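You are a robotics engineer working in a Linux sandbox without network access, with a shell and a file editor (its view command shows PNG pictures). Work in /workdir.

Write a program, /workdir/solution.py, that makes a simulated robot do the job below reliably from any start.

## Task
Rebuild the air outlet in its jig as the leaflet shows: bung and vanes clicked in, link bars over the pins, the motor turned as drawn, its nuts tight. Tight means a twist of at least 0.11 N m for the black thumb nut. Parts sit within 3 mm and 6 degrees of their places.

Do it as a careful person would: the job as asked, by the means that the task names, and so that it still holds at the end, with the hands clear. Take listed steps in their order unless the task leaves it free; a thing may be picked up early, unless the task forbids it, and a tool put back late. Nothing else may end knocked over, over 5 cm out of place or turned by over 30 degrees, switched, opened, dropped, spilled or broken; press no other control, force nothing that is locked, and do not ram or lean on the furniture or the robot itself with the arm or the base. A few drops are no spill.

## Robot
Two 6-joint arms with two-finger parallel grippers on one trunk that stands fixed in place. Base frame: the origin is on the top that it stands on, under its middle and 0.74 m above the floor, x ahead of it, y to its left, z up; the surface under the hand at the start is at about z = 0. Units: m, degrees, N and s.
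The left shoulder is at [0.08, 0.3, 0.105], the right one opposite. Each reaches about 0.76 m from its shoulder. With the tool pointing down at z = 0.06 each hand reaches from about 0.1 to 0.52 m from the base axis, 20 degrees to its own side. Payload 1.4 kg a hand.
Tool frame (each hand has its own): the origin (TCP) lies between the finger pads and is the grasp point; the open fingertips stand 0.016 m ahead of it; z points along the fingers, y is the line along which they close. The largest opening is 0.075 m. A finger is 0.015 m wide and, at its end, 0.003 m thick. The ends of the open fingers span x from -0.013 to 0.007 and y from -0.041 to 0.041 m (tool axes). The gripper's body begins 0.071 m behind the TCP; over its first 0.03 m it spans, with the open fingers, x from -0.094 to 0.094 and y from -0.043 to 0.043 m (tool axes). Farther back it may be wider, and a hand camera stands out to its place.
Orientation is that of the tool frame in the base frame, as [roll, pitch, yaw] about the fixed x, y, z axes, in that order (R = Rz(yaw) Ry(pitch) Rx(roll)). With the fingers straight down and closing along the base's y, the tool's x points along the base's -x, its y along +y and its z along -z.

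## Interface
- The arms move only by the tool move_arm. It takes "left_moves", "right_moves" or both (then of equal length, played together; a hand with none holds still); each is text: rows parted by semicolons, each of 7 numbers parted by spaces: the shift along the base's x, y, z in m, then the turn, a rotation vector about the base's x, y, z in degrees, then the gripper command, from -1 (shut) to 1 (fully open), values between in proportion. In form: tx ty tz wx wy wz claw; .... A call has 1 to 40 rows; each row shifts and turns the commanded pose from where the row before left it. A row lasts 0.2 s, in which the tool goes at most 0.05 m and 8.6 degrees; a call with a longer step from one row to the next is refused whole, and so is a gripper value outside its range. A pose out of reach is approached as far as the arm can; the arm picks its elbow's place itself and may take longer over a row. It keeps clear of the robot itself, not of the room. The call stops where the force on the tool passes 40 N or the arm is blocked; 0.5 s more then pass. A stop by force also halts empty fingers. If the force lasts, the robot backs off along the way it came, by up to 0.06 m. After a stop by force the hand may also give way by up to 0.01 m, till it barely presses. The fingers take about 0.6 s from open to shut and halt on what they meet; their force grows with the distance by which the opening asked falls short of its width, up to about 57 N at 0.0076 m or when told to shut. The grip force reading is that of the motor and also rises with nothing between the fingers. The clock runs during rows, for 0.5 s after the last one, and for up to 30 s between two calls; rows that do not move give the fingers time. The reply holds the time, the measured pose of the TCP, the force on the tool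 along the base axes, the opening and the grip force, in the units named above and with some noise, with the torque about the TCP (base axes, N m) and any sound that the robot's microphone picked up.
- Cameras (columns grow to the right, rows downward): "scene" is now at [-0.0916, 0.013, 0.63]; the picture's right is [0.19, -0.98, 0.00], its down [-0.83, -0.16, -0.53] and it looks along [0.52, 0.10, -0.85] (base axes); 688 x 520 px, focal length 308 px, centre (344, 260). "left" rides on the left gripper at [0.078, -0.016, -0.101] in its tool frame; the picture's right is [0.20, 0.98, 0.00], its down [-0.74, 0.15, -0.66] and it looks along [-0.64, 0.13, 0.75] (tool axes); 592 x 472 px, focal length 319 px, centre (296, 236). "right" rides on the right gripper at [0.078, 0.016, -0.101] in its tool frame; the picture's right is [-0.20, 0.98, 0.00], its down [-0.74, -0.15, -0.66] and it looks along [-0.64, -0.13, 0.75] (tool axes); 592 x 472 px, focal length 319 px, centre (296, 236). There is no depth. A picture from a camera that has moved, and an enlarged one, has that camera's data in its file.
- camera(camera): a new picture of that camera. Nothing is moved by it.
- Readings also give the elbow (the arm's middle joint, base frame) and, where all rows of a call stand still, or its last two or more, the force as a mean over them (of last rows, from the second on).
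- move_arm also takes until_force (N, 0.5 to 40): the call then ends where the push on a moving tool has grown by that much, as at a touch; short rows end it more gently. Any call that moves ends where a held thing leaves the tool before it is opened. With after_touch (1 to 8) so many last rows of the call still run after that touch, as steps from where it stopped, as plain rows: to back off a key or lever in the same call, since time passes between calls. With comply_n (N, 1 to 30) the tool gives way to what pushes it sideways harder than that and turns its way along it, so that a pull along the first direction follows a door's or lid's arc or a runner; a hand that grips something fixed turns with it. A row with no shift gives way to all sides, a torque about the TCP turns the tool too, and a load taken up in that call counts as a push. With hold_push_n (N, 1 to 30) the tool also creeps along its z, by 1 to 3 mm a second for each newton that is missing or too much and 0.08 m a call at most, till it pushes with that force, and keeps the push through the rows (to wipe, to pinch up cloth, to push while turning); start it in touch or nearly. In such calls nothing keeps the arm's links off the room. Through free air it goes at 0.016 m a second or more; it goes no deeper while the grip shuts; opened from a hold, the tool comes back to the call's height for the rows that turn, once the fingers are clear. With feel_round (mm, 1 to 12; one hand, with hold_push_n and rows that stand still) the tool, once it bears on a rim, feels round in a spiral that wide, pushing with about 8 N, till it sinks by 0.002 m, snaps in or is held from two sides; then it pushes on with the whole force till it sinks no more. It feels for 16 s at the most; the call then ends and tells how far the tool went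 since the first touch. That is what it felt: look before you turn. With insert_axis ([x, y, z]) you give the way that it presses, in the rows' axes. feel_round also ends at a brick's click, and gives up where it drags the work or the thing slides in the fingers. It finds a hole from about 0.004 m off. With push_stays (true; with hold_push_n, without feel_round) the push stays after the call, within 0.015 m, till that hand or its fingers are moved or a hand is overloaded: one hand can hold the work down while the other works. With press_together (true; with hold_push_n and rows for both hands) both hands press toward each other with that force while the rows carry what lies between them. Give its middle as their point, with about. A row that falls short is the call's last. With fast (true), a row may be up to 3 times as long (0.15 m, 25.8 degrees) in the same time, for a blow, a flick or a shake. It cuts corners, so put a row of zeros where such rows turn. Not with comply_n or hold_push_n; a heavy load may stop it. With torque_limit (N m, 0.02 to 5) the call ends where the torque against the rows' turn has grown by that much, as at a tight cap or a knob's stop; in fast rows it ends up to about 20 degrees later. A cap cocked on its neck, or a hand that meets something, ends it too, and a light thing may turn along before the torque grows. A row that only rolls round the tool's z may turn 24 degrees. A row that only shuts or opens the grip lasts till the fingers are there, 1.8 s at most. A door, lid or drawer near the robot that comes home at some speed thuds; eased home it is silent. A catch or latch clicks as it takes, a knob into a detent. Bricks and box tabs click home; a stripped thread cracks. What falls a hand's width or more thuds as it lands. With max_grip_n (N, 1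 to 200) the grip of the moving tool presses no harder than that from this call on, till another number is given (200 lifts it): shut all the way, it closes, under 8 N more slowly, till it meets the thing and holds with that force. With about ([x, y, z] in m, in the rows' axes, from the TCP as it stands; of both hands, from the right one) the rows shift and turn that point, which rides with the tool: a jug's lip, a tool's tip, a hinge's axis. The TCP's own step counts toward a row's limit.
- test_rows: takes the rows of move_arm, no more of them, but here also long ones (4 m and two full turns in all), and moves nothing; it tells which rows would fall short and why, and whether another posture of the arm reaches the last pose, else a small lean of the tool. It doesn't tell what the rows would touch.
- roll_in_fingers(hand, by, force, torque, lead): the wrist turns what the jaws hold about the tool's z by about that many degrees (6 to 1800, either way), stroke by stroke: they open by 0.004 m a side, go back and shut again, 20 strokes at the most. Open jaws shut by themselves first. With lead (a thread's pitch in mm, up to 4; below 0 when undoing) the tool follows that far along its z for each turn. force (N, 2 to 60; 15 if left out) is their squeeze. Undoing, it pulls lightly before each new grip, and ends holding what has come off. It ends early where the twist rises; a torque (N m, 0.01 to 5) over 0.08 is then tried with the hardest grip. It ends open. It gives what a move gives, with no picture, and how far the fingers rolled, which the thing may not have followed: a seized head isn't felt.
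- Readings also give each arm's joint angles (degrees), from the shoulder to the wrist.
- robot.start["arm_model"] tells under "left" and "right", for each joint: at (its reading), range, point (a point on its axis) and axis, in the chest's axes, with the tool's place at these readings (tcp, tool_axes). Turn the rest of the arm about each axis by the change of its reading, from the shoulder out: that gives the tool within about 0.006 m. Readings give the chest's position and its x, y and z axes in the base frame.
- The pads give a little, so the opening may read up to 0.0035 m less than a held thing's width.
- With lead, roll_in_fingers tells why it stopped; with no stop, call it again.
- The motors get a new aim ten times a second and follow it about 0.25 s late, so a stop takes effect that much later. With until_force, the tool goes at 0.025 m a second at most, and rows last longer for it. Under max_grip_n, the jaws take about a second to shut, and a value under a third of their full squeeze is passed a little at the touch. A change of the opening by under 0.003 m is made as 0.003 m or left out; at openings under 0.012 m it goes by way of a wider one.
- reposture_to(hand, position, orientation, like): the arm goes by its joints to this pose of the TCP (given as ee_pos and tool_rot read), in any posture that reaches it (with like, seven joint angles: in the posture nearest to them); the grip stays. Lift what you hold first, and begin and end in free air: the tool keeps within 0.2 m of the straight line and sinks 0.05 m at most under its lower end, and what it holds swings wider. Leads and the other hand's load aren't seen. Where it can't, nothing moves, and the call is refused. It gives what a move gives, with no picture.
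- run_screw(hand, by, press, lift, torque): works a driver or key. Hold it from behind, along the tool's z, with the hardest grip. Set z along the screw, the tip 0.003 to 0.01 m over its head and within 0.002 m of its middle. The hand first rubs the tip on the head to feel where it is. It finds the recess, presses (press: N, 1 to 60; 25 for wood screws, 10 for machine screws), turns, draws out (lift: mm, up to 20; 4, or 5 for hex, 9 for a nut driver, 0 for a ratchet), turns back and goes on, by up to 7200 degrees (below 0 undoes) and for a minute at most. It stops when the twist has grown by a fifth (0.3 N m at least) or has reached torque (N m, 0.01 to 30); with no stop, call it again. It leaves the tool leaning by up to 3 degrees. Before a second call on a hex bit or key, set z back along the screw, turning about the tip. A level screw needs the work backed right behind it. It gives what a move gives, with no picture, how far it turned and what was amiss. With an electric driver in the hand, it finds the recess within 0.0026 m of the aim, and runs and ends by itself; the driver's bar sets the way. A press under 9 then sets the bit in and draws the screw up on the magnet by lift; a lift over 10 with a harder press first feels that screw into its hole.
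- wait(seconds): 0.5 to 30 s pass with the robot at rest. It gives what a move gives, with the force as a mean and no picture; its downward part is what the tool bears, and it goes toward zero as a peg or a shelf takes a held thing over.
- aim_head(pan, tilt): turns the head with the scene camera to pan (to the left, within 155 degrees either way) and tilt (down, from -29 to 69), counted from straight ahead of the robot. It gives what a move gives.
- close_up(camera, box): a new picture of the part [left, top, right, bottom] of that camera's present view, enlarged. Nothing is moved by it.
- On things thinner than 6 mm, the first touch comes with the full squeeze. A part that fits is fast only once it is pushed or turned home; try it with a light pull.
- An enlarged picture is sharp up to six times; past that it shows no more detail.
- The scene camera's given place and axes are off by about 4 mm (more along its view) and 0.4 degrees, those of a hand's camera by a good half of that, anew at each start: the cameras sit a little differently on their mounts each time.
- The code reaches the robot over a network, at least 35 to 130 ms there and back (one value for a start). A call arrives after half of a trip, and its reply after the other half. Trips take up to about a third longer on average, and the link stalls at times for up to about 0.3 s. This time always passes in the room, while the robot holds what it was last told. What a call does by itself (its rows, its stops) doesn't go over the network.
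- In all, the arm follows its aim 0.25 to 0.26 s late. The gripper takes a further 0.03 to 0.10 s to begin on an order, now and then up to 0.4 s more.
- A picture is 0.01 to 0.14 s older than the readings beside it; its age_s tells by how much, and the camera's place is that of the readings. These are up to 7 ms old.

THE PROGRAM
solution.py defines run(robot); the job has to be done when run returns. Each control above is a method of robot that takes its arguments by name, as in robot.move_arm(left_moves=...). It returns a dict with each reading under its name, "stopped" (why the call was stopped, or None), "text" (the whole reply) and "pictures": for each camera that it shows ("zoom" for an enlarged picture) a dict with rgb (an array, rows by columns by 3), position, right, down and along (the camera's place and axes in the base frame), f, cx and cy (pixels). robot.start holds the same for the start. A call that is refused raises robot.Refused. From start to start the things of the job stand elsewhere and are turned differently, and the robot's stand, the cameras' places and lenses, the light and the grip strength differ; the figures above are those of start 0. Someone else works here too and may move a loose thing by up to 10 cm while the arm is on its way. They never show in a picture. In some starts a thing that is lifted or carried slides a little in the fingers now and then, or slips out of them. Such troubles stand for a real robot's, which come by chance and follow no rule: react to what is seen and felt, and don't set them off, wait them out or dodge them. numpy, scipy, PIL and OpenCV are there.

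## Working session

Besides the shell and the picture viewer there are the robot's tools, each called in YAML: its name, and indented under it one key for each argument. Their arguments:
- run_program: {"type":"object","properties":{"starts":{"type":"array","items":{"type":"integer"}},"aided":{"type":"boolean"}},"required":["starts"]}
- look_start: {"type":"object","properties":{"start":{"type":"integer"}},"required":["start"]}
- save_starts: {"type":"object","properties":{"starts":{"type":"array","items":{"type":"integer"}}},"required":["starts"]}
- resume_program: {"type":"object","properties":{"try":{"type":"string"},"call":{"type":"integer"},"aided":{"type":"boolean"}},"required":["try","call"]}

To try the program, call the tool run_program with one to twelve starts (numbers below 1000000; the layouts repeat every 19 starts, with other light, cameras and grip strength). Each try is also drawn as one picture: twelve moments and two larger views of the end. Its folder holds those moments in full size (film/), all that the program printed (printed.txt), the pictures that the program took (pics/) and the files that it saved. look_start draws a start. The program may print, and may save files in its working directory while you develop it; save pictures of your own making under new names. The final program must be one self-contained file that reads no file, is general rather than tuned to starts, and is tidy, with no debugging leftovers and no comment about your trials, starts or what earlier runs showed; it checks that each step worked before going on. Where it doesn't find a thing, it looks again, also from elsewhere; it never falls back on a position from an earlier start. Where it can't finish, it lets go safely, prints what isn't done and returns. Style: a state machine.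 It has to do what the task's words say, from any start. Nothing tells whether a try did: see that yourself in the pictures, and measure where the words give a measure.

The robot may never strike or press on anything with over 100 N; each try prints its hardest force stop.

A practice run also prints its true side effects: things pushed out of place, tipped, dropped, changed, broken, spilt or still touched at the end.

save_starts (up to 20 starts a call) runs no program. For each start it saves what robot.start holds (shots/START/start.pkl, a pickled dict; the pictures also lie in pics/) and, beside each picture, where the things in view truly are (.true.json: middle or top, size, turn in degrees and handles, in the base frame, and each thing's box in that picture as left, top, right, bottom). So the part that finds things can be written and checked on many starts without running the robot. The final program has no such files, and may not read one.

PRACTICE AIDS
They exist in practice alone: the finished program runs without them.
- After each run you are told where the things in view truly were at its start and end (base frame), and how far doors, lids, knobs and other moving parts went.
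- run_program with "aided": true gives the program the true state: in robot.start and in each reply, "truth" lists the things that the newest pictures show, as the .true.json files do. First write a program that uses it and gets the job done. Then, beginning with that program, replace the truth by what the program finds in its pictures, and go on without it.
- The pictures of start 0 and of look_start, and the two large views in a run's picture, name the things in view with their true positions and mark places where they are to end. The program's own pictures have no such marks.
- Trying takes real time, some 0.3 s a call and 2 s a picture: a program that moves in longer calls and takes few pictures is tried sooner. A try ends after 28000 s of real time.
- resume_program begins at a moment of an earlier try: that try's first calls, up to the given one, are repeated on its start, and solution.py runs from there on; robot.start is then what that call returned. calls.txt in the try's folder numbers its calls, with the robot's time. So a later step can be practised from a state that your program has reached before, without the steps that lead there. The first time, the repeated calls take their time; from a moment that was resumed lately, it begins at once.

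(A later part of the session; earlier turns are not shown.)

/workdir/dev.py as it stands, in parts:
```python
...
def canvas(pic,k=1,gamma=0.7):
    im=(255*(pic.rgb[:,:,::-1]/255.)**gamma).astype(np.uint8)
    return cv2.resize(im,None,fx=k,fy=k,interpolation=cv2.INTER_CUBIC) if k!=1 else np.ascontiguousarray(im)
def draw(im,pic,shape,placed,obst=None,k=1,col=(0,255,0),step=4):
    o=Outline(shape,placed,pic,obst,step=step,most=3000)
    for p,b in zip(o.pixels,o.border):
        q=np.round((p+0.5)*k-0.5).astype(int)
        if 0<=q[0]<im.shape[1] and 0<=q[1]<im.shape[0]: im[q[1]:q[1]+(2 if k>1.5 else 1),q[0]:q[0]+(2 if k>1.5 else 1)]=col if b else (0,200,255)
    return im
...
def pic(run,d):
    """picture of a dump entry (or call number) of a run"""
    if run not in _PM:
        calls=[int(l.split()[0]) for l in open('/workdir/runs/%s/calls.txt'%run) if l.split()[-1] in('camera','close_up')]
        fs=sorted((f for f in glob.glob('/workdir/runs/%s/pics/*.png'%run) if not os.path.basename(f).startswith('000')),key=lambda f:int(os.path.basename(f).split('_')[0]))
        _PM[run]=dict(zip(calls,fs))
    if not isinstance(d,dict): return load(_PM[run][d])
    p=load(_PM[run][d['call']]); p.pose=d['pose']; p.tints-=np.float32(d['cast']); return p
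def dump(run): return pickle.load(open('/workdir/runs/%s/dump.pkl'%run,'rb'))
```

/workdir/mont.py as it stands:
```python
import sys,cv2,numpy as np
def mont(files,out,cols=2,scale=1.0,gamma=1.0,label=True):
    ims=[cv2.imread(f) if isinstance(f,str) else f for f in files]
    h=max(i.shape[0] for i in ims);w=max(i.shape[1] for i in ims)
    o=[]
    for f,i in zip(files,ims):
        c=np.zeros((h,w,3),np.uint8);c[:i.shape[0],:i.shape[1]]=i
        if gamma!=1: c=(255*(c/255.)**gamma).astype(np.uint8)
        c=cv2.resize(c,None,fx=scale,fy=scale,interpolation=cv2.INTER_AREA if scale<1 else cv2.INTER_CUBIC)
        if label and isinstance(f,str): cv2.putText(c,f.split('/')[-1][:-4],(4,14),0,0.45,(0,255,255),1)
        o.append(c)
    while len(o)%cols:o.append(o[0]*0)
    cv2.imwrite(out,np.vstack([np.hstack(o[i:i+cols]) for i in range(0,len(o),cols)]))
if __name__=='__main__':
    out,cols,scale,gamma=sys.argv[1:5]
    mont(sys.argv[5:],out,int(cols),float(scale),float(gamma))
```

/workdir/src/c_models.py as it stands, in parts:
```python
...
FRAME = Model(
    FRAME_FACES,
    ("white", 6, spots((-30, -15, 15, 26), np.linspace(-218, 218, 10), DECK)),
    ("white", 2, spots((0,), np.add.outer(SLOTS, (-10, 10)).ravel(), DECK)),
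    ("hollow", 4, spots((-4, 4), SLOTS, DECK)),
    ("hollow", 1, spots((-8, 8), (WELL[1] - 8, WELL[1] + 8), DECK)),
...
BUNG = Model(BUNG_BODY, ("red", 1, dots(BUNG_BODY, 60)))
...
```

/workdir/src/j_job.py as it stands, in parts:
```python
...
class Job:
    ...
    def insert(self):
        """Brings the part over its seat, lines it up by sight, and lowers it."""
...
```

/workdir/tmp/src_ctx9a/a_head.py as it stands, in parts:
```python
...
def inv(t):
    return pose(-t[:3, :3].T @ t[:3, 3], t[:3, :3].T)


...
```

```bash
cd /workdir; grep -n "nut 2" runs/031_start51/log.txt | head -5; awk '/nut 2 choose|nut 1 check_nut/{f=1} f' runs/031_start51/log.txt | head -90 | cut -c1-200
```

```text
636: 524 nut 2 plan t1089 real1280 right F[ 0.9 -0.3 -1.4] gap 41.6
638: 524 nut 2 pick t1089 real1284 right F[ 0.9 -0.3 -1.4] gap 41.6
644: 532 nut 2 set_down t1108 real1297 right off [  96.6 -448.    14.5] [   0.1   -0.7 -141.9] F[-0.6 -0.4 -2. ] gap 16.7
649: 537 nut 2 release t1124 real1313 right off [-0.7 -0.4  0.4] [0.2 0.2 0.2] F[ 0.1 -0.8  5.8] gap 16.7
651: 539 nut 2 plan t1128 real1315 right F[ 0.3  0.2 -2. ] gap 35.9
 521 nut 1 check_nut t1087 real1277 right F[-0.5 -0.6  0.7] gap 41.6
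 522       steer [ 0.9  0.  -2.4] F[ 0.9 -0.3 -1.4] gap 41.6
 523    frame True 0.91 n112 tcp moved [ 0.3  0.4 -0.5] [ 0.1  0.  -0.1] 
 524    frame True 0.84 n226 tcp moved [ 0.1  0.  -0.3] [ 0.1  0.  -0. ] n123
 524    fit nut OK sup 0.91 n60 col 0.56 sh 0.85 at [ 347.9 -271.4   33.5] yaw 0 up 1.00 moved [ 0.   0.2 -0.4  0.2 -0.1  0. ] n124
 524 nut 1 choose t1089 real1280 right F[ 0.9 -0.3 -1.4] gap 41.6
 524 nut 2 plan t1089 real1280 right F[ 0.9 -0.3 -1.4] gap 41.6
 524   move right relay cost 4.9 to [160.  -28.5   8.9] lean 0>0
 524 nut 2 pick t1089 real1284 right F[ 0.9 -0.3 -1.4] gap 41.6
 527    fit nut OK sup 0.88 n108 col 0.67 sh 1.00 at [ 248.  -465.     5.8] yaw 113 up -0.04 moved [-2.7 -0.4 -3.2  0.6 -2.   0.5] n125
 528       steer [-0.4  0.6  0.4] F[1.  0.7 2.1] gap 35.6
 529    fit nut OK sup 0.91 n148 col 0.64 sh 1.00 at [ 248.  -464.9    5.5] yaw 125 up -0.03 moved [ 0.  -0.   0.  -0.4 -1.9  0.1] n126
 530       steer [ 0.  -0.7  0.2] F[ 0.1 -0.2  1. ] gap 35.6
 532       steer [ 2.  -2.  -2.2] off [  96.6 -448.    14.5] [   0.1   -0.7 -141.9] F[-0.6 -0.4 -2. ] gap 16.7
 532 nut 2 set_down t1108 real1297 right off [  96.6 -448.    14.5] [   0.1   -0.7 -141.9] F[-0.6 -0.4 -2. ] gap 16.7
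 535    frame False 0.00 n0 tcp moved [0. 0. 0.] [0. 0. 0.] n127
 535    held 0.98/0.51 0.98/0.51 0.96/0.52 shift [0.3 0.2 0.9] [ 0. -2. -0.] n128
 536       steer [-0.5 -0.8  0.8] off [-0.5 -0.8  0.9] [0.1 0.1 0.1] F[0.8 0.6 3.7] gap 16.7
 537       press 3 off [-0.7 -0.4  0.4] [0.2 0.2 0.2] F[ 0.1 -0.8  5.8] gap 16.7
 537 nut 2 release t1124 real1313 right off [-0.7 -0.4  0.4] [0.2 0.2 0.2] F[ 0.1 -0.8  5.8] gap 16.7
 539       steer [ 0.7  3.  -2.8] F[ 0.3  0.2 -2. ] gap 35.9
 539 nut 2 plan t1128 real1315 right F[ 0.3  0.2 -2. ] gap 35.9
 539   move right final cost 1.5 to [ 293.9 -271.6   25.9] lean 36>54
 539 nut 2 pick t1128 real1316 right F[ 0.3  0.2 -2. ] gap 35.9
 542    fit nut OK sup 0.87 n106 col 0.49 sh 1.00 at [161.8 -41.9   4.2] yaw -138 up -0.03 moved [-4.4 -1.6  1.9  0.8 -1.5  1.7] n129
 543       steer [-0.7 -0.4 -2.6] F[-0.6 -0.5  1. ] gap 35.9
 544    fit nut OK sup 0.74 n120 col 0.44 sh 1.00 at [158.9 -44.5   6.5] yaw 83 up 0.01 moved [ 2.1  2.8  2.6 -0.7  0.6 -0.1] n130
 545       steer [0.3 0.3 1.3] F[ 1.6 -1.7  1.7] gap 35.9
 547       steer [ 0.9  1.7 -1.1] off [-134.   240.4   -0.3] [  29.7  110.8 -109.5] F[ 0.6  0.6 -3.1] gap 16.5
 547 nut 2 insert t1140 real1326 right off [-134.   240.4   -0.3] [  29.7  110.8 -109.5] F[ 0.6  0.6 -3.1] gap 16.5
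 550    frame True 0.85 n152 tcp moved [-2.6  4.9  1.7] [0.8 0.1 0.6] 
 550    held 0.98/0.38 0.96/0.39 0.96/0.39 shift [-0.1 -0.  -0.9] [-0.2  1.4  0. ] n131
 551       steer [-0.   0.  -0.7] off [ 0.1 -0.  12.6] [-0.2 -0.4  0.3] F[-0.3 -1.1  1.1] gap 16.5
 552    frame True 0.87 n108 tcp moved [-0.5 -1.5 -1.4] [-0.4  0.2 -0. ] 
 552    held 0.97/0.40 0.97/0.40 shift [-0.   0.1 -0.1] [-0.1  0.   0.1] n132
 553       steer [ 0.7 -0.4 -0.7] off [ 0.6 -0.4 21.6] [ 0.2  0.4 -0.3] F[-1.2 -1.3 -2.8] gap 16.5
 554       steer [ 0.  -0.   1.2] off [ 0.1 -0.1 14.5] [-0.1 -0.2  0.2] F[0.2 0.1 1.9] gap 16.5
 555       steer [-0.6  0.3 -0. ] off [-0.7  0.5  2. ] [ 0.4  0.3 -0.3] F[ 0.  -0.4  2. ] gap 16.5
 556       press 4 off [ 0.6 -1.4 -1.1] [-0.2 -0.2 -0.7] F[-2.3 -0.2  7.1] gap 16.5
 556 nut 2 press t1161 real1352 right off [ 0.6 -1.4 -1.1] [-0.2 -0.2 -0.7] F[-2.3 -0.2  7.1] gap 16.5
 557       press 0 off [-0.4  0.2  1.4] [ 0.4 -0.1 -0.5] F[ 0.1 -1.5 -0.2] gap 16.5
 557 nut 2 release t1162 real1355 right off [-0.4  0.2  1.4] [ 0.4 -0.1 -0.5] F[ 0.1 -1.5 -0.2] gap 16.5
 559       steer [ 0.9 -0.4 -0.5] F[0.3 3.  0.5] gap 36.5
 559 nut 2 plan t1165 real1358 right F[0.3 3.  0.5] gap 36.5
 559 nut 2 check t1165 real1358 right F[0.3 3.  0.5] gap 36.5
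 560    frame True 0.87 n55 tcp moved [ 4.  -3.7  1.9] [-0.9 -1.2 -0. ] 
 560    fit nut NO sup 0.19 n29 col 0.17 sh 0.97 at [ 293.6 -273.1   35.2] yaw -120 up 1.00 moved [ 1.2  0.8 -2.2  1.9  1.2 -0.2] n133
 561    frame False 0.36 n123 tcp moved [0. 0. 0.] [0. 0. 0.] n134
 561    fit nut NO sup 0.23 n17 col 0.13 sh 1.00 at [ 293.3 -271.3   37.9] yaw -120 up 1.00 moved [-0.1 -0.6  0.5  0.5  0.4  0. ] n135
 561 nut 2 find t1165 real1361 right F[0.3 3.  0.5] gap 36.5
 562    frame True 0.85 n265 tcp moved [-1.7 11.3 -3.2] [ 0.5 -0.2  0.9] n136
 562   survey right [ 274.6 -331.4  194.4] walls [ 800. -700.  520.] lost ['nut']
 564    frame True 0.96 n241 tcp moved [-2.7 -3.4 -0.1] [-0.5  0.4 -0.5] 
 564   survey right [ 185.  -211.   239.8] walls [ 800. -720.  520.] lost ['nut']
 566    frame True 0.94 n81 tcp moved [ 0.1 -0.5  0.3] [-0.1 -0.1 -0.1] 
 566   survey right [ 218.6 -401.2  232.8] walls [ 800. -720.  520.] lost ['nut']
 569    frame False 0.00 n0 tcp moved [0. 0. 0.] [0. 0. 0.] n137
 569   survey right [ 180.8 -472.4  230.8] walls [ 800. -720.  520.] lost ['nut']
 572    frame True 0.93 n316 tcp moved [-2.7 -0.9 -0.9] [-0.1  0.5  0. ] 
 572   survey right [ 85.4 -45.5 270.5] walls [ 800. -720.  520.] lost ['nut']
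 574    frame True 0.92 n75 tcp moved [-1.8  0.1  1.6] [0.3 0.2 0.3] 
 574   survey right [  35.3 -140.7  237.3] walls [ 800. -720.  520.] lost ['nut']
 576    frame False 0.00 n0 tcp moved [0. 0. 0.] [0. 0. 0.] n138
 576   survey right [ 267.1 -468.9  273.9] walls [ 800. -720.  520.] lost ['nut']
 577   survey scene [ -41.3 -608.8  942.5] walls [ 800. -720.  520.] lost ['nut']
 579    frame True 0.92 n181 tcp moved [ 1.9 -3.1 -1.3] [-0.4  0.  -0.5] 
 579   survey right [ 314.8 -188.7  267.3] walls [ 800. -720.  520.] lost ['nut']
 581    frame True 0.90 n103 tcp moved [-2.3 -4.1  0.8] [-0.7  0.2 -0.1] 
 581   survey right [ 425.9 -210.6  238.6] walls [ 800. -720.  520.] lost ['nut']
 583    frame False 0.00 n0 tcp moved [0. 0. 0.] [0. 0. 0.] n139
 583   survey right [ 363.6 -131.6  273.3] walls [ 800. -720.  520.] lost ['nut']
 585    frame True 0.93 n218 tcp moved [-5.5 -0.2 -1.3] [0.2 1.2 0.2] 
 585   survey right [ 227.1 -226.   233.9] walls [ 800. -720.  520.] lost ['nut']
 588    frame False 0.00 n0 tcp moved [0. 0. 0.] [0. 0. 0.] n140
 588   survey right [ 147.5 -338.9  267.4] walls [ 840. -740.  520.] lost ['nut']
 591    frame False 0.00 n0 tcp moved [0. 0. 0.] [0. 0. 0.] n141
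 591   survey left [313.3 202.5 236.2] walls [ 840. -740.  520.] lost ['nut']
 593    frame True 0.87 n222 tcp moved [0.5 0.6 0.4] [ 0.  -0.1  0. ] 
 593   survey left [135.6   0.8 274.7] walls [ 840. -740.  520.] lost ['nut']
 595    frame False 0.00 n0 tcp moved [0. 0. 0.] [0. 0. 0.] n142
 595   survey left [379.1 282.2 268.3] walls [ 840. -740.  520.] lost ['nut']
 597    frame True 0.91 n56 tcp moved [ 0.1 -0.3  0.1] [-0.1 -0.   0. ] 
 597   survey left [ -2.9 136.7 232.3] walls [ 840. -740.  520.] lost ['nut']
 599    frame True 0.93 n150 tcp moved [ 0.1 -0.   0.4] [-0.1 -0.1  0.1] 
 599   survey left [191.9 391.9 265.9] walls [ 840. -740.  520.] lost ['nut']
 601    frame True 0.90 n227 tcp moved [0.7 0.7 0.3] [ 0.  -0.2  0.1] 
 601   survey left [195.7 206.8 267.8] walls [ 840. -740.  520.] lost ['nut']
 604    frame False 0.00 n0 tcp moved [0. 0. 0.] [0. 0. 0.] n143
 604   survey right [ 333.5 -511.7  274. ] walls [ 840. -740.  520.] lost ['nut']
 604   SETBACK Setback('it is not found')
```

```bash
cd /workdir; python3 mont.py tmp/m.png 3 0.8 1 runs/031_start51/n131.jpg runs/031_start51/n132.jpg runs/031_start51/n133.jpg runs/031_start51/n134.jpg runs/031_start51/n135.jpg runs/031_start51/n136.jpg
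```

```text
(no output)
```

View /workdir/tmp/m.png

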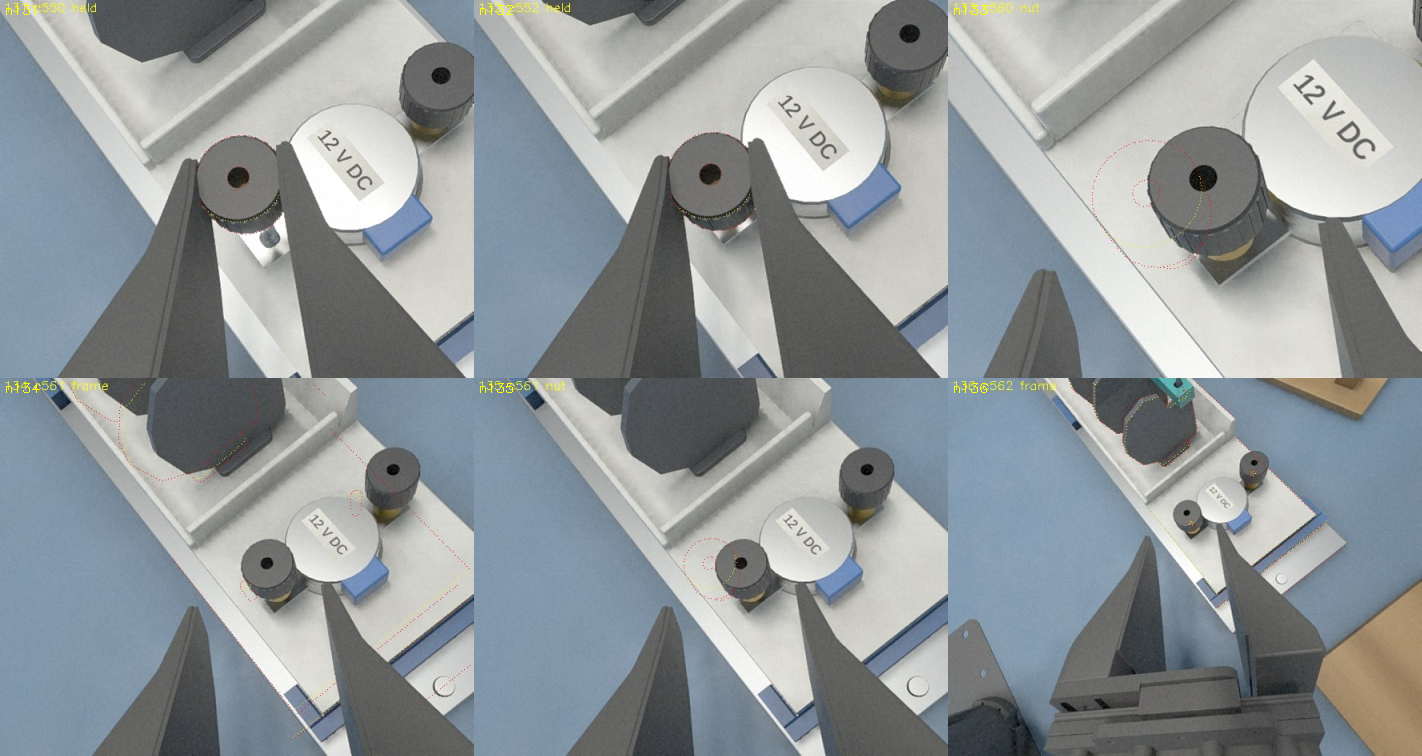

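```bash
cd /workdir; cat > tmp/fr.py <<'E'
import re,glob,sys,numpy as np
rows=[]
for f in sorted(glob.glob('runs/027_*/log.txt')+glob.glob('runs/031_*/log.txt')):
    st=''; L=open(f).read().split('\n'); prev=None
    for l in L:
        m=re.match(r'\s*(\d+) (\S.*?) (\w+) t\d+ real',l)
        if m: st=m.group(2)+' '+m.group(3); s=m.group(3)
        m=re.match(r'\s*(\d+)\s+frame (True|False) ([\d.]+) n(\d+) tcp moved \[(.*?)\] \[(.*?)\]',l)
        if m:
            d=np.array(m.group(5).split(),float); r=np.array(m.group(6).split(),float)
            rows.append((f[5:16],int(m.group(1)),st,s,m.group(2)=='True',float(m.group(3)),int(m.group(4)),d,r))
for s in ('insert','check','reach_nut','check_nut','pick','set_down','find'):
    R=[r for r in rows if r[3]==s and r[4]]
    if not R: continue
    d=np.array([np.linalg.norm(r[7]) for r in R])
    print(s,len(R),'fail(n>40)',sum(1 for r in rows if r[3]==s and not r[4] and r[6]>40),'pct',np.percentile(d,[50,90,99,100]).round(1))
for r in rows:
    if r[3] in('check','check_nut','reach_nut') and (np.linalg.norm(r[7])>2.5 or (not r[4] and r[6]>40)): print(*r)
print()
for r in rows:
    if r[3] in('insert',) and (np.linalg.norm(r[7])>5 or (not r[4] and r[6]>40)): print(*r)
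E
python3 tmp/fr.py; sed -n '/^def fit_shape/,$p' src/d_fit.py
```

```text
insert 675 fail(n>40) 56 pct [0.9 1.9 3.8 5.8]
check 340 fail(n>40) 7 pct [ 0.7  1.5  5.5 10.1]
reach_nut 53 fail(n>40) 0 pct [1.  1.5 1.7 1.7]
check_nut 87 fail(n>40) 1 pct [0.5 1.2 1.6 1.7]
set_down 1 fail(n>40) 0 pct [1.3 1.3 1.3 1.3]
find 101 fail(n>40) 12 pct [ 0.9  3.9  6.5 11.9]
027_start34 547 nut 2 check_nut check_nut False 0.56 219 [0. 0. 0.] [0. 0. 0.]
027_start35 458 nut 2 check check True 1.0 62 [ 4.6 -1.5  1.5] [-0.2 -1.1 -0.1]
027_start35 459 nut 2 check check True 0.85 243 [-2.8  1.5 -3.3] [-0.5 -0.4  0.5]
027_start38 491 nut 2 check check True 1.0 63 [ 5.3 -1.7  1.9] [-0.2 -1.1 -0.2]
027_start38 492 nut 2 check check True 0.87 289 [-3.5  2.6 -3.6] [-0.1  0.3  0.5]
027_start39 442 nut 2 check check True 1.0 60 [ 3.4 -1.8  0.2] [-0.4 -0.8 -0. ]
027_start39 443 nut 2 check check True 0.88 283 [-2.6  2.3 -2.5] [ 0.3 -0.3  0.3]
027_start41 391 nut 1 check check False 0.65 90 [0. 0. 0.] [0. 0. 0.]
027_start42 337 motor check check False 0.2 74 [0. 0. 0.] [0. 0. 0.]
027_start42 338 motor check check False 0.45 81 [0. 0. 0.] [0. 0. 0.]
027_start42 440 motor check check False 0.53 142 [0. 0. 0.] [0. 0. 0.]
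027_start42 441 motor check check False 0.54 139 [0. 0. 0.] [0. 0. 0.]
027_start43 504 nut 2 check check True 1.0 66 [ 3.6 -0.6  1. ] [ 0.1 -0.6 -0.2]
027_start43 505 nut 2 check check True 0.75 245 [-3.2  2.  -2.1] [-0.4 -1.1  0.4]
031_start49 527 nut 2 check check True 1.0 60 [ 3.5 -1.7  0.2] [-0.4 -0.9  0. ]
031_start49 528 nut 2 check check True 0.91 270 [-3.2  2.6 -3.3] [ 0.4 -0.5  0.2]
031_start50 105 drain bung check check True 0.86 224 [ 3.4 -1.3  9.4] [ 1.7 -0.6  0. ]
031_start50 106 drain bung check check True 0.88 255 [-2.4  0.  -4.8] [-0.2  0.6  0. ]
031_start50 530 nut 2 check check False 0.0 60 [0. 0. 0.] [0. 0. 0.]
031_start51 560 nut 2 check check True 0.87 55 [ 4.  -3.7  1.9] [-0.9 -1.2 -0. ]
031_start51 561 nut 2 check check False 0.36 123 [0. 0. 0.] [0. 0. 0.]
031_start54 496 nut 2 check check True 1.0 60 [ 4.5 -1.7  1.4] [-0.2 -1.1 -0.1]
031_start54 497 nut 2 check check True 0.8 261 [-3.   1.8 -3.5] [-0.3 -0.3  0.4]

027_start42 381 motor insert insert False 0.36 67 [0. 0. 0.] [0. 0. 0.]
027_start42 383 motor insert insert False 0.29 41 [0. 0. 0.] [0. 0. 0.]
027_start42 386 motor insert insert False 0.4 66 [0. 0. 0.] [0. 0. 0.]
027_start42 402 motor insert insert False 0.54 100 [0. 0. 0.] [0. 0. 0.]
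027_start42 404 motor insert insert False 0.52 122 [0. 0. 0.] [0. 0. 0.]
027_start42 405 motor insert insert False 0.38 89 [0. 0. 0.] [0. 0. 0.]
027_start42 407 motor insert insert False 0.51 110 [0. 0. 0.] [0. 0. 0.]
027_start42 409 motor insert insert False 0.42 105 [0. 0. 0.] [0. 0. 0.]
027_start42 410 motor insert insert False 0.36 83 [0. 0. 0.] [0. 0. 0.]
027_start42 430 motor insert insert False 0.57 95 [0. 0. 0.] [0. 0. 0.]
027_start42 523 nut 1 insert insert False 0.42 82 [0. 0. 0.] [0. 0. 0.]
027_start42 525 nut 1 insert insert False 0.47 87 [0. 0. 0.] [0. 0. 0.]
027_start42 526 nut 1 insert insert False 0.35 82 [0. 0. 0.] [0. 0. 0.]
027_start42 528 nut 1 insert insert False 0.45 96 [0. 0. 0.] [0. 0. 0.]
027_start42 530 nut 1 insert insert False 0.47 97 [0. 0. 0.] [0. 0. 0.]
027_start42 531 nut 1 insert insert False 0.38 83 [0. 0. 0.] [0. 0. 0.]
027_start42 533 nut 1 insert insert False 0.4 80 [0. 0. 0.] [0. 0. 0.]
027_start42 535 nut 1 insert insert False 0.43 83 [0. 0. 0.] [0. 0. 0.]
027_start42 536 nut 1 insert insert False 0.43 109 [0. 0. 0.] [0. 0. 0.]
027_start42 538 nut 1 insert insert False 0.39 74 [0. 0. 0.] [0. 0. 0.]
027_start42 540 nut 1 insert insert False 0.53 105 [0. 0. 0.] [0. 0. 0.]
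027_start42 541 nut 1 insert insert False 0.43 98 [0. 0. 0.] [0. 0. 0.]
027_start42 543 nut 1 insert insert False 0.43 90 [0. 0. 0.] [0. 0. 0.]
027_start42 545 nut 1 insert insert False 0.49 96 [0. 0. 0.] [0. 0. 0.]
027_start42 546 nut 1 insert insert False 0.35 82 [0. 0. 0.] [0. 0. 0.]
027_start42 548 nut 1 insert insert False 0.4 78 [0. 0. 0.] [0. 0. 0.]
027_start42 550 nut 1 insert insert False 0.48 101 [0. 0. 0.] [0. 0. 0.]
027_start42 551 nut 1 insert insert False 0.38 88 [0. 0. 0.] [0. 0. 0.]
027_start42 553 nut 1 insert insert False 0.47 92 [0. 0. 0.] [0. 0. 0.]
027_start42 555 nut 1 insert insert False 0.36 67 [0. 0. 0.] [0. 0. 0.]
027_start42 556 nut 1 insert insert False 0.39 102 [0. 0. 0.] [0. 0. 0.]
027_start42 558 nut 1 insert insert False 0.39 80 [0. 0. 0.] [0. 0. 0.]
027_start42 560 nut 1 insert insert False 0.45 89 [0. 0. 0.] [0. 0. 0.]
027_start42 561 nut 1 insert insert False 0.35 74 [0. 0. 0.] [0. 0. 0.]
027_start42 592 nut 2 insert insert False 0.49 87 [0. 0. 0.] [0. 0. 0.]
027_start42 594 nut 2 insert insert False 0.48 74 [0. 0. 0.] [0. 0. 0.]
027_start42 595 nut 2 insert insert False 0.42 101 [0. 0. 0.] [0. 0. 0.]
027_start42 597 nut 2 insert insert False 0.55 128 [0. 0. 0.] [0. 0. 0.]
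027_start42 599 nut 2 insert insert False 0.59 120 [0. 0. 0.] [0. 0. 0.]
027_start42 600 nut 2 insert insert False 0.42 95 [0. 0. 0.] [0. 0. 0.]
027_start42 602 nut 2 insert insert False 0.39 47 [0. 0. 0.] [0. 0. 0.]
027_start42 605 nut 2 insert insert False 0.46 112 [0. 0. 0.] [0. 0. 0.]
027_start42 607 nut 2 insert insert False 0.51 132 [0. 0. 0.] [0. 0. 0.]
027_start42 609 nut 2 insert insert False 0.6 124 [0. 0. 0.] [0. 0. 0.]
027_start42 610 nut 2 insert insert False 0.44 106 [0. 0. 0.] [0. 0. 0.]
027_start42 612 nut 2 insert insert False 0.35 45 [0. 0. 0.] [0. 0. 0.]
027_start42 615 nut 2 insert insert False 0.45 109 [0. 0. 0.] [0. 0. 0.]
027_start42 617 nut 2 insert insert False 0.49 91 [0. 0. 0.] [0. 0. 0.]
027_start42 619 nut 2 insert insert False 0.46 75 [0. 0. 0.] [0. 0. 0.]
027_start42 620 nut 2 insert insert False 0.44 98 [0. 0. 0.] [0. 0. 0.]
027_start42 622 nut 2 insert insert False 0.55 136 [0. 0. 0.] [0. 0. 0.]
027_start42 624 nut 2 insert insert False 0.59 123 [0. 0. 0.] [0. 0. 0.]
027_start42 625 nut 2 insert insert False 0.44 104 [0. 0. 0.] [0. 0. 0.]
027_start42 627 nut 2 insert insert False 0.33 47 [0. 0. 0.] [0. 0. 0.]
027_start42 630 nut 2 insert insert False 0.48 108 [0. 0. 0.] [0. 0. 0.]
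027_start43 494 nut 2 insert insert False 0.64 108 [0. 0. 0.] [0. 0. 0.]
031_start51 60 drain bung insert insert True 0.99 156 [ 3.3 -2.4 -2.9] [-0.4 -0.2  0. ]
031_start51 550 nut 2 insert insert True 0.85 152 [-2.6  4.9  1.7] [0.8 0.1 0.6]
def fit_shape(shape, pictures, guess, doubt, obstacles=None, reach=(8, 4, 3), prior=None):
    """Moves a shape from a guessed pose till its edges lie on those of the pictures.

    The pictures share one camera position.  doubt is the covariance, along and about the
    shape's own axes, of its distance from the prior pose (the guess, if none is given).
    """
    prior = guess if prior is None else prior
    stiff = np.linalg.inv(doubt)
    placed, info, support, count = guess, stiff, 0.0, 0
    for span in reach:
        rows, offsets, strengths, borders = [], [], [], []
        for picture in pictures:
            o = Outline(shape, placed, picture, obstacles)
            if len(o.edge) < 6:
                continue
            p = apply(placed, o.points)
            pull = np.c_[o.across, -np.sum(o.across * p[:, :2], 1) / p[:, 2]] * picture.f / p[:, 2:]
            pull = pull @ placed[:3, :3]
            rows.append(np.c_[pull, np.cross(o.points, pull)])
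            where, strength = o.search(picture, span)
            offsets.append(where)
            strengths.append(strength)
            borders.append(o.border)
        if not rows:
            return Fit(placed, np.linalg.inv(stiff), 0.0, 0)
        rows, offsets, strengths, borders = map(np.concatenate, (rows, offsets, strengths, borders))
        away, move = as_six(inv(prior) @ placed), np.zeros(6)
        for width in np.geomspace(0.6 * span, max(0.7, 0.15 * span), 10):
            miss = offsets - (rows @ move)[:, None]
            weight = strengths * np.exp(-0.5 * (miss / width) ** 2)
            weight /= weight.sum(1, keepdims=True) + 0.25
            total = weight.sum(1) / (2 + width ** 2)
            info = rows.T @ (rows * total[:, None]) + stiff
            aim = (weight * offsets).sum(1) / (2 + width ** 2)
            move = np.linalg.solve(info, rows.T @ aim - stiff @ away)
        placed = placed @ offset(move)
        met = ((np.abs(offsets - (rows @ move)[:, None]) < 1.3) & (strengths > 0.25)).any(1)
        support, count = met[borders].sum() / max(borders.sum(), 1), int(met.sum())
    return Fit(placed, np.linalg.inv(info), support, count)


def colour_scores(model, picture, poses, blur=0):
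    """How well a model's colours match the picture at each of many poses."""
    total = 0
    for name, weight, (points, normals) in model.patches:
        seen = points @ poses[:, :3, :3].swapaxes(1, 2) + poses[:, None, :3, 3]
        facing = np.clip(-3 * np.sum(normals @ poses[:, :3, :3].swapaxes(1, 2) * unit(seen), 2), 0, 1)
        pixels = picture.project(seen)
        match = np.where(picture.shows(pixels), picture.sample(pixels, picture.colour(name, blur))[..., 0], UNSEEN)
        total = total + weight * (np.sum(match * facing, 1) + UNSEEN / 4) / (facing.sum(1) + 1 / 4)
    return total / sum(patch[1] for patch in model.patches)


def edge_scores(outline, picture, poses, blur):
    """How near an outline lies to the picture's edges at each of many poses."""
    pixels = picture.project(outline.points @ poses[:, :3, :3].swapaxes(1, 2) + poses[:, None, :3, 3])
    u, v = np.clip(pixels + 0.5, 0, picture.size - 1).astype(int).transpose(2, 0, 1)
    way = np.round(np.arctan2(*outline.across.T[::-1]) * 8 / np.pi).astype(int) % 8
    near = 1 / (1 + np.square(picture.edges()[way, v, u] / blur))
    return np.where(picture.shows(pixels), near, UNSEEN).sum(1) / (len(way) + 1)


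def search(model, picture, guess, doubt, obstacles=None, tries=1000, wanted=4):
    """Random search round a guess for a few different poses whose edges and colours match."""
    root = np.linalg.cholesky(doubt)
    outline = Outline(model.shape, guess, picture, obstacles, 3, 110)
    if len(outline.points) < 6:
        return guess[None]

    def moved(draws):
        moves = draws @ root.T
        poses = np.tile(np.eye(4), (len(draws), 1, 1))
        poses[:, :3, 3], poses[:, :3, :3] = moves[:, :3], Rotation.from_rotvec(moves[:, 3:]).as_matrix()
        return guess @ poses

    slides = np.array([picture.project(apply(t, outline.points)) - outline.pixels for t in moved(0.01 * np.eye(6))])
    slides = 100 * slides.reshape(6, -1) / np.sqrt(len(outline.points))
    strengths, ways = np.linalg.eigh(slides @ slides.T)
    strengths = np.sqrt(np.abs(strengths)) + 1e-6
    parents, width = np.zeros((1, 6)), 1.3 * strengths.max()
    while True:
        draws = RANDOM.standard_normal((tries, 6)) * np.minimum(width / strengths, 1.3 if len(parents) == 1 else 0.5)
        draws = parents[np.arange(tries) % len(parents)] + draws @ ways.T
        draws[:len(parents)] = parents
        poses = moved(draws)
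        scores = (edge_scores(outline, picture, poses, 1 + 0.2 * width) - 0.004 * np.sum(draws ** 2, 1)
                  + 0.5 * colour_scores(model, picture, poses, 2 ** round(np.log2(0.5 + 0.2 * width)) // 1))
        order, best = np.argsort(-scores), []
        while len(order) and len(best) < (wanted if width < 1.5 else 14):
            best.append(order[0])
            order = order[np.linalg.norm((draws[order] - draws[order[0]]) @ slides, axis=1) > 2 + 0.5 * width]
        if width < 1.5:
            return poses[best][scores[best] > scores.max() - 0.15]
        parents, width = draws[best], 0.45 * width


def locate(model, picture, guess, doubt, obstacles=None, tries=1000):
    """The best fit of a model near a guess."""
    fits = [fit_shape(model.shape, [picture], start, doubt, obstacles, (5, 3), guess)
            for start in search(model, picture, guess, doubt, obstacles, tries)]
    for fit in fits:
        fit.colour = colour_scores(model, picture, fit.pose[None])[0]
        away = as_six(inv(guess) @ fit.pose)
        fit.merit = fit.support + 0.5 * fit.colour - 0.003 * away @ np.linalg.solve(doubt, away)
    return max(fits, key=lambda fit: fit.merit)


def scan(model, picture, rest, allowed, tries=3000, wanted=4):
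    """Poses (base axes) at which a model's colours match, anywhere in a picture.

    rest is the model's pose but for its place on the table and its turn about the vertical.
    """
    name, _, (anchors, _) = model.patches[0]
    anchors = apply(rest, anchors)
    size = np.ptp(apply(rest, model.shape.ends.reshape(-1, 3))[:, :2], axis=0).max()
    origin, to_camera = picture.pose[:3, 3], inv(picture.pose)

    def hits(pixels, z):
        rays = picture.ray(pixels) @ picture.pose[:3, :3].T
        return origin + rays * ((z - origin[2]) / np.minimum(rays[:, 2], -1e-3))[:, None]

    key = picture.colour(name)[::2, ::2] * (picture.covered[::2, ::2] == 0)
    v, u = np.nonzero(key > 0.4)
    points = hits(2 * np.c_[u, v], anchors[:, 2].mean())
    keep = allowed(points)
    if keep.sum() < 4:
        return []
    u, v, depth = u[keep], v[keep], apply(to_camera, points[keep])[:, 2]
    scale = picture.f / np.median(depth)
    crowd = cv2.blur(key, (int(size * scale * 1.2) + 1,) * 2)
    weight = (1.001 - crowd[v, u]) ** 4 * cv2.blur(key, (3, 3))[v, u] ** 2 * depth ** 2
    k = RANDOM.choice(len(u), tries, p=weight / weight.sum())
    yaw, anchor = RANDOM.uniform(-np.pi, np.pi, tries), RANDOM.choice(anchors, tries)
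    place = (hits(2 * np.c_[u[k], v[k]], anchor[:, 2]) @ (1, 1j, 0)) - anchor @ (1, 1j, 0) * np.exp(1j * yaw)
    for width in size * np.array([0.12, 0.05, 0.02, 0.01]):
        poses = flat_pose(place.real, place.imag, 0, yaw) @ rest
        scores = colour_scores(model, picture, to_camera @ poses, 2 ** round(np.log2(0.5 + 0.15 * width * scale)) // 1)
        order, best = np.argsort(-scores * allowed(poses[:, :3, 3])), []
        while len(order) and len(best) < 6 * wanted:
            best.append(order[0])
            order = order[(abs(place[order] - place[order[0]]) > 0.35 * size)
                          | (abs(wrap(yaw[order] - yaw[order[0]])) > 50 * DEG)]
        noise = RANDOM.standard_normal((3, tries // 3)) * width * (np.arange(tries // 3) >= len(best))
        place, yaw = (np.resize(x[best], tries // 3) for x in (place, yaw))
        place, yaw = place + noise[0] + 1j * noise[1], yaw + 3 * noise[2] / size
    return [(scores[k], poses[k]) for k in best]
```

```bash
cd /workdir; cat >> tmp/fr.py <<'E'
print('----')
for s in ('insert','check','find','survey'):
    R=[r for r in rows if r[3]==s and r[4] and 'start42' not in r[0]]
    n=np.array([r[6] for r in R]); d=np.array([np.linalg.norm(r[7]) for r in R])
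    for lo,hi in((40,70),(70,100),(100,150),(150,250),(250,999)):
        k=(n>=lo)&(n<hi)
        if k.any(): print(s,lo,hi,k.sum(),np.percentile(d[k],[50,90,99,100]).round(1))
for r in rows:
    if r[3] in('insert',) and r[4] and (np.linalg.norm(r[7])>2.8): print(*r)
E
python3 tmp/fr.py | sed -n '/----/,$p'; grep -n -B12 -A8 "^ 105    frame" runs/031_start50/log.txt | cut -c1-190
```

```text
----
insert 70 100 3 [1.1 1.4 1.4 1.4]
insert 100 150 28 [0.9 1.8 2.2 2.3]
insert 150 250 187 [1.  2.1 4.4 5.8]
insert 250 999 432 [0.8 1.9 3.3 4.4]
check 40 70 8 [4.5 5.8 5.9 5.9]
check 70 100 13 [0.8 1.4 1.7 1.7]
check 100 150 26 [1.  1.2 1.7 1.8]
check 150 250 42 [ 1.3  2.3  7.8 10.1]
check 250 999 240 [0.6 1.3 5.2 5.7]
find 40 70 12 [0.6 3.3 4.1 4.1]
find 70 100 11 [1.2 3.1 6.2 6.5]
find 100 150 15 [0.7 3.7 4.7 4.8]
find 150 250 36 [0.9 3.1 5.2 5.7]
find 250 999 26 [ 0.8  4.5 10.3 11.9]
survey 70 100 14 [1.6 2.4 3.9 4.1]
survey 100 150 43 [ 1.5  5.5 12.7 13.2]
survey 150 250 134 [ 3.3 14.  25.4 37.9]
027_start33 337 nut 1 insert insert True 0.92 209 [ 2.5 -2.1 -0.6] [ 0.1 -0.7 -0.3]
027_start34 84 drain bung insert insert True 1.0 195 [-3.2  0.4 -0.3] [ 0.1 -0.2  0.1]
027_start35 105 vane 1 insert insert True 0.95 320 [-2.5  1.2  0.6] [-0.2 -0.4  0.1]
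027_start41 59 drain bung insert insert True 0.99 190 [-3.   1.9  0.5] [ 0.4 -0.2  0. ]
027_start41 319 link bar 2 insert insert True 0.83 285 [-2.4 -1.5 -0.1] [-0.   0.  -0.3]
027_start42 432 motor insert insert True 0.76 139 [-1.  -2.7 -3.6] [-0.7  0.2 -0. ]
031_start45 91 vane 1 insert insert True 0.96 318 [-2.8 -0.   0.6] [-0.5 -0.4  0.1]
031_start48 253 vane 6 insert insert True 0.94 321 [-3.8  1.1  0.1] [-0.  -0.4  0.3]
031_start48 431 nut 1 insert insert True 0.93 229 [-3.4  0.8 -2.6] [ 0.  -0.3  0.1]
031_start49 119 vane 1 insert insert True 0.96 326 [-2.9 -0.1 -0. ] [-0.1 -1.  -0.3]
031_start50 71 drain bung insert insert True 0.97 306 [0.3 0.7 4.3] [-0.2 -0.4  0. ]
031_start50 117 vane 1 insert insert True 0.95 328 [-2.5  2.  -0.5] [-0.1 -1.2 -0. ]
031_start50 187 vane 4 insert insert True 0.88 279 [-2.1  1.3 -2.9] [-0.5 -1.3  0.4]
031_start51 60 drain bung insert insert True 0.99 156 [ 3.3 -2.4 -2.9] [-0.4 -0.2  0. ]
031_start51 202 vane 5 insert insert True 0.93 294 [2.8 1.1 1.4] [ 0.2 -0.1 -0.1]
031_start51 449 nut 1 insert insert True 0.89 251 [-1.8  3.7 -0.5] [-0.1  0.4  0.3]
031_start51 550 nut 2 insert insert True 0.85 152 [-2.6  4.9  1.7] [0.8 0.1 0.6]
031_start52 156 vane 1 insert insert True 0.94 317 [-3.1 -1.2  0.1] [-0.4 -0.8 -0.4]
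031_start56 343 link bar 2 insert insert True 0.93 256 [-2.1  1.9 -0.9] [0.4 0.1 0. ]
112-  96 drain bung press t193 real234 right off [0.6 0.4 4.1] [ 0.  -0.4  0.3] F[-4.4 -2.6  3.7] gap 14.4
113-  97       press 5 off [-0.1  1.3  4.3] [ 0.3 -0.1  0.3] F[ 1.1  0.8 10.6] gap 14.4
114-  98       press 9 off [0.3 0.9 3.7] [ 0.3 -0.1  0.3] F[ 1.8  1.9 12.3] gap 14.4
115-  99       press 13 off [0.2 0.8 2.4] [ 0.2 -0.   0.3] F[ 1.2  1.3 17.8] gap 14.4
116- 100       press 17 off [-0.3  0.2  0.2] [0.2 0.  0.3] F[ 0.1  0.2 19.6] gap 14.4
117- 101    !! snap None
118- 101       press 21 off [-1.3 -0.9 -1.2] [-0.1  0.2  0.3] F[ 0.5  0.8 21.7] gap 14.4
119- 102       press 0 off [-0.9  1.3  3.3] [ 0.9 -0.1  0.3] F[-5.2 -4.6 -1.4] gap 14.4
120- 102 drain bung release t201 real247 right off [-0.9  1.3  3.3] [ 0.9 -0.1  0.3] F[-5.2 -4.6 -1.4] gap 14.4
121- 104       steer [-0.1  0.6  1.9] F[-2.2 -0.5 -2.3] gap 34.6
122- 104 drain bung plan t205 real249 right F[-2.2 -0.5 -2.3] gap 34.6
123- 104 drain bung check t205 real249 right F[-2.2 -0.5 -2.3] gap 34.6
124: 105    frame True 0.86 n224 tcp moved [ 3.4 -1.3  9.4] [ 1.7 -0.6  0. ] 
125- 105    fit bung OK sup 0.96 n246 col 0.99 sh 1.00 at [312.  105.8  37.4] yaw -45 up 1.00 moved [ 2.4  2.1 14.   1.2  0.5  0.6] n039
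126- 106    frame True 0.88 n255 tcp moved [-2.4  0.  -4.8] [-0.2  0.6  0. ] 
127- 106    fit bung OK sup 0.95 n100 col 0.97 sh 1.00 at [309.  105.9  33.7] yaw -45 up 1.00 moved [-2.3 -2.2 -3.6 -0.3  0.3  0. ] n040
128- 106 drain bung choose t205 real253 right F[-2.2 -0.5 -2.3] gap 34.6
129- 106 vane 1 plan t205 real253 right F[-2.2 -0.5 -2.3] gap 34.6
130- 106   move left final cost 0.6 to [321.8  68.2  21. ] lean 15>15
131- 106 vane 1 pick t205 real254 right F[-2.2 -0.5 -2.3] gap 34.6
132- 110    fit vane board OK sup 0.89 n516 col 0.73 sh 0.92 at [452.   59.6  36.5] yaw 5 up 1.00 moved [ 0.2 -1.7 -1.5  0.1  0.4 -0.2] n041
```

```bash
cd /workdir; cat > tmp/v.py <<'E'
import sys; sys.path.insert(0,'/workdir')
from dev import *
import zlib,io
run='031_start50'
D=dump(run)
ims=[]
for d in D:
    if d['what'] in('fit',) and d['call'] in (105,106):
        p=pic(run,d); F=dict(d['obst'])['frame']
        im=canvas(p,1.3,0.7); draw(im,p,FRAME.shape,inv(p.pose)@F,k=1.3); draw(im,p,BUNG.shape,inv(p.pose)@d['T'],k=1.3,col=(0,0,255)); ims.append(im)
cv2.imwrite('tmp/m.png',np.hstack(ims))
E
python3 tmp/v.py; grep -n "frame" runs/031_start50/log.txt | head -40 | cut -c1-150
```

```text
2:   1   survey scene [-94.9  -6.3 625.6] walls [ 740. -720.  520.] lost ['frame', 'leaflet', 'vane board', 'vane board', 'link board', 'motor board',
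3:   1    fit frame OK sup 0.97 n82 col 0.74 sh 1.00 at [318.6 -96.2  23.1] yaw -0 up 1.00 moved [ 0.1  6.1  3.6  0.1 -0.2 -0.9] n001
16:  18    frame True 0.96 n202 tcp moved [-1.5 -5.6 -2.4] [-0.8  0.4  0.7] 
19:  21    frame True 0.97 n108 tcp moved [ 0.9  1.7 -0. ] [-0.2  0.   0.3] 
22:  24    frame True 0.99 n170 tcp moved [ 0.3 -0.5 -0.4] [ 0.3 -0.2 -0. ] 
24:  26    frame True 0.97 n157 tcp moved [0.7 0.5 0.6] [-0.4 -0.1 -0. ] 
26:  29    frame True 1.00 n219 tcp moved [ 7.2 -5.8 -2.5] [-3.1  0.   0.4] 
28:  31    frame True 0.95 n124 tcp moved [1.4 2.8 2.3] [ 0.2 -0.7  0. ] 
30:  33    frame True 1.00 n91 tcp moved [ 1.2 -2.1  0.2] [-0.3 -0.2 -0.2] 
32:  35    frame True 0.99 n191 tcp moved [-0.8  0.3 -0.7] [-0.1  0.2  0. ] 
34:  37    frame False 0.00 n0 tcp moved [0. 0. 0.] [0. 0. 0.] n015
36:  40    frame False 1.00 n10 tcp moved [0. 0. 0.] [0. 0. 0.] n016
44:  46    frame False 1.00 n18 tcp moved [0. 0. 0.] [0. 0. 0.] n023
52:  52    frame False 0.00 n0 tcp moved [0. 0. 0.] [0. 0. 0.] n030
54:  54    frame False 0.00 n0 tcp moved [0. 0. 0.] [0. 0. 0.] n031
56:  57    frame False 0.00 n0 tcp moved [0. 0. 0.] [0. 0. 0.] n032
58:  59    frame False 1.00 n10 tcp moved [0. 0. 0.] [0. 0. 0.] n033
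61:  60 WORLD frame (array([321. , -96.8,  19.5]), 0)
83:  71    frame True 0.97 n306 tcp moved [0.3 0.7 4.3] [-0.2 -0.4  0. ] 
86:  73    frame True 0.92 n281 tcp moved [-0.6 -0.6 -0. ] [-0.3 -0.1 -0. ] 
124: 105    frame True 0.86 n224 tcp moved [ 3.4 -1.3  9.4] [ 1.7 -0.6  0. ] 
126: 106    frame True 0.88 n255 tcp moved [-2.4  0.  -4.8] [-0.2  0.6  0. ] 
138: 117    frame True 0.95 n328 tcp moved [-2.5  2.  -0.5] [-0.1 -1.2 -0. ] 
141: 119    frame True 0.94 n298 tcp moved [-0.4 -0.9  0.5] [-0.2 -0.2 -0.2] 
159: 132    frame True 0.96 n310 tcp moved [-0.2  0.4 -0.4] [-0.  0. -0.] 
171: 142    frame True 0.88 n351 tcp moved [ 1.5 -0.7 -0.1] [0.2 0.4 0. ] 
174: 144    frame True 0.92 n345 tcp moved [-0.  -0.1 -0.8] [0.1 0.3 0. ] 
190: 154    frame True 0.84 n301 tcp moved [-0.1 -0.3  0.3] [0.  0.1 0. ] n050
202: 164    frame True 0.93 n416 tcp moved [-0.8 -0.9 -0.2] [ 0.   0.  -0.2] 
205: 166    frame True 0.94 n393 tcp moved [ 0.9  0.7 -0.5] [0.1 0.1 0.2] 
220: 176    frame True 0.92 n342 tcp moved [-0.5  0.1 -1. ] [ 0.1  0.1 -0.1] 
232: 187    frame True 0.88 n279 tcp moved [-2.1  1.3 -2.9] [-0.5 -1.3  0.4] 
235: 189    frame True 0.96 n320 tcp moved [ 1.4 -1.1  0.7] [ 0.1  1.  -0.3] 
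254: 202    frame True 0.94 n299 tcp moved [ 0.1 -0.7 -1.4] [-0.2  0.4 -0.1] 
266: 212    frame True 0.94 n265 tcp moved [-0.8 -0.4 -1.2] [-0.1  0.4 -0.1] 
269: 214    frame True 0.91 n242 tcp moved [0.7 0.1 0.9] [ 0.1 -0.2  0.1] 
286: 225    frame True 0.94 n321 tcp moved [ 0.3 -0.5 -1.2] [-0.2  0.1  0.1] 
298: 235    frame True 0.96 n330 tcp moved [-0.7 -0.1  0.2] [-0.1  0.1  0. ] 
301: 237    frame True 0.95 n338 tcp moved [ 0.1 -0.  -0.4] [ 0.   0.1 -0. ] 
320: 250    frame True 0.92 n307 tcp moved [-0.8  0.4 -0.7] [ 0.1  0.2 -0.1] 
```

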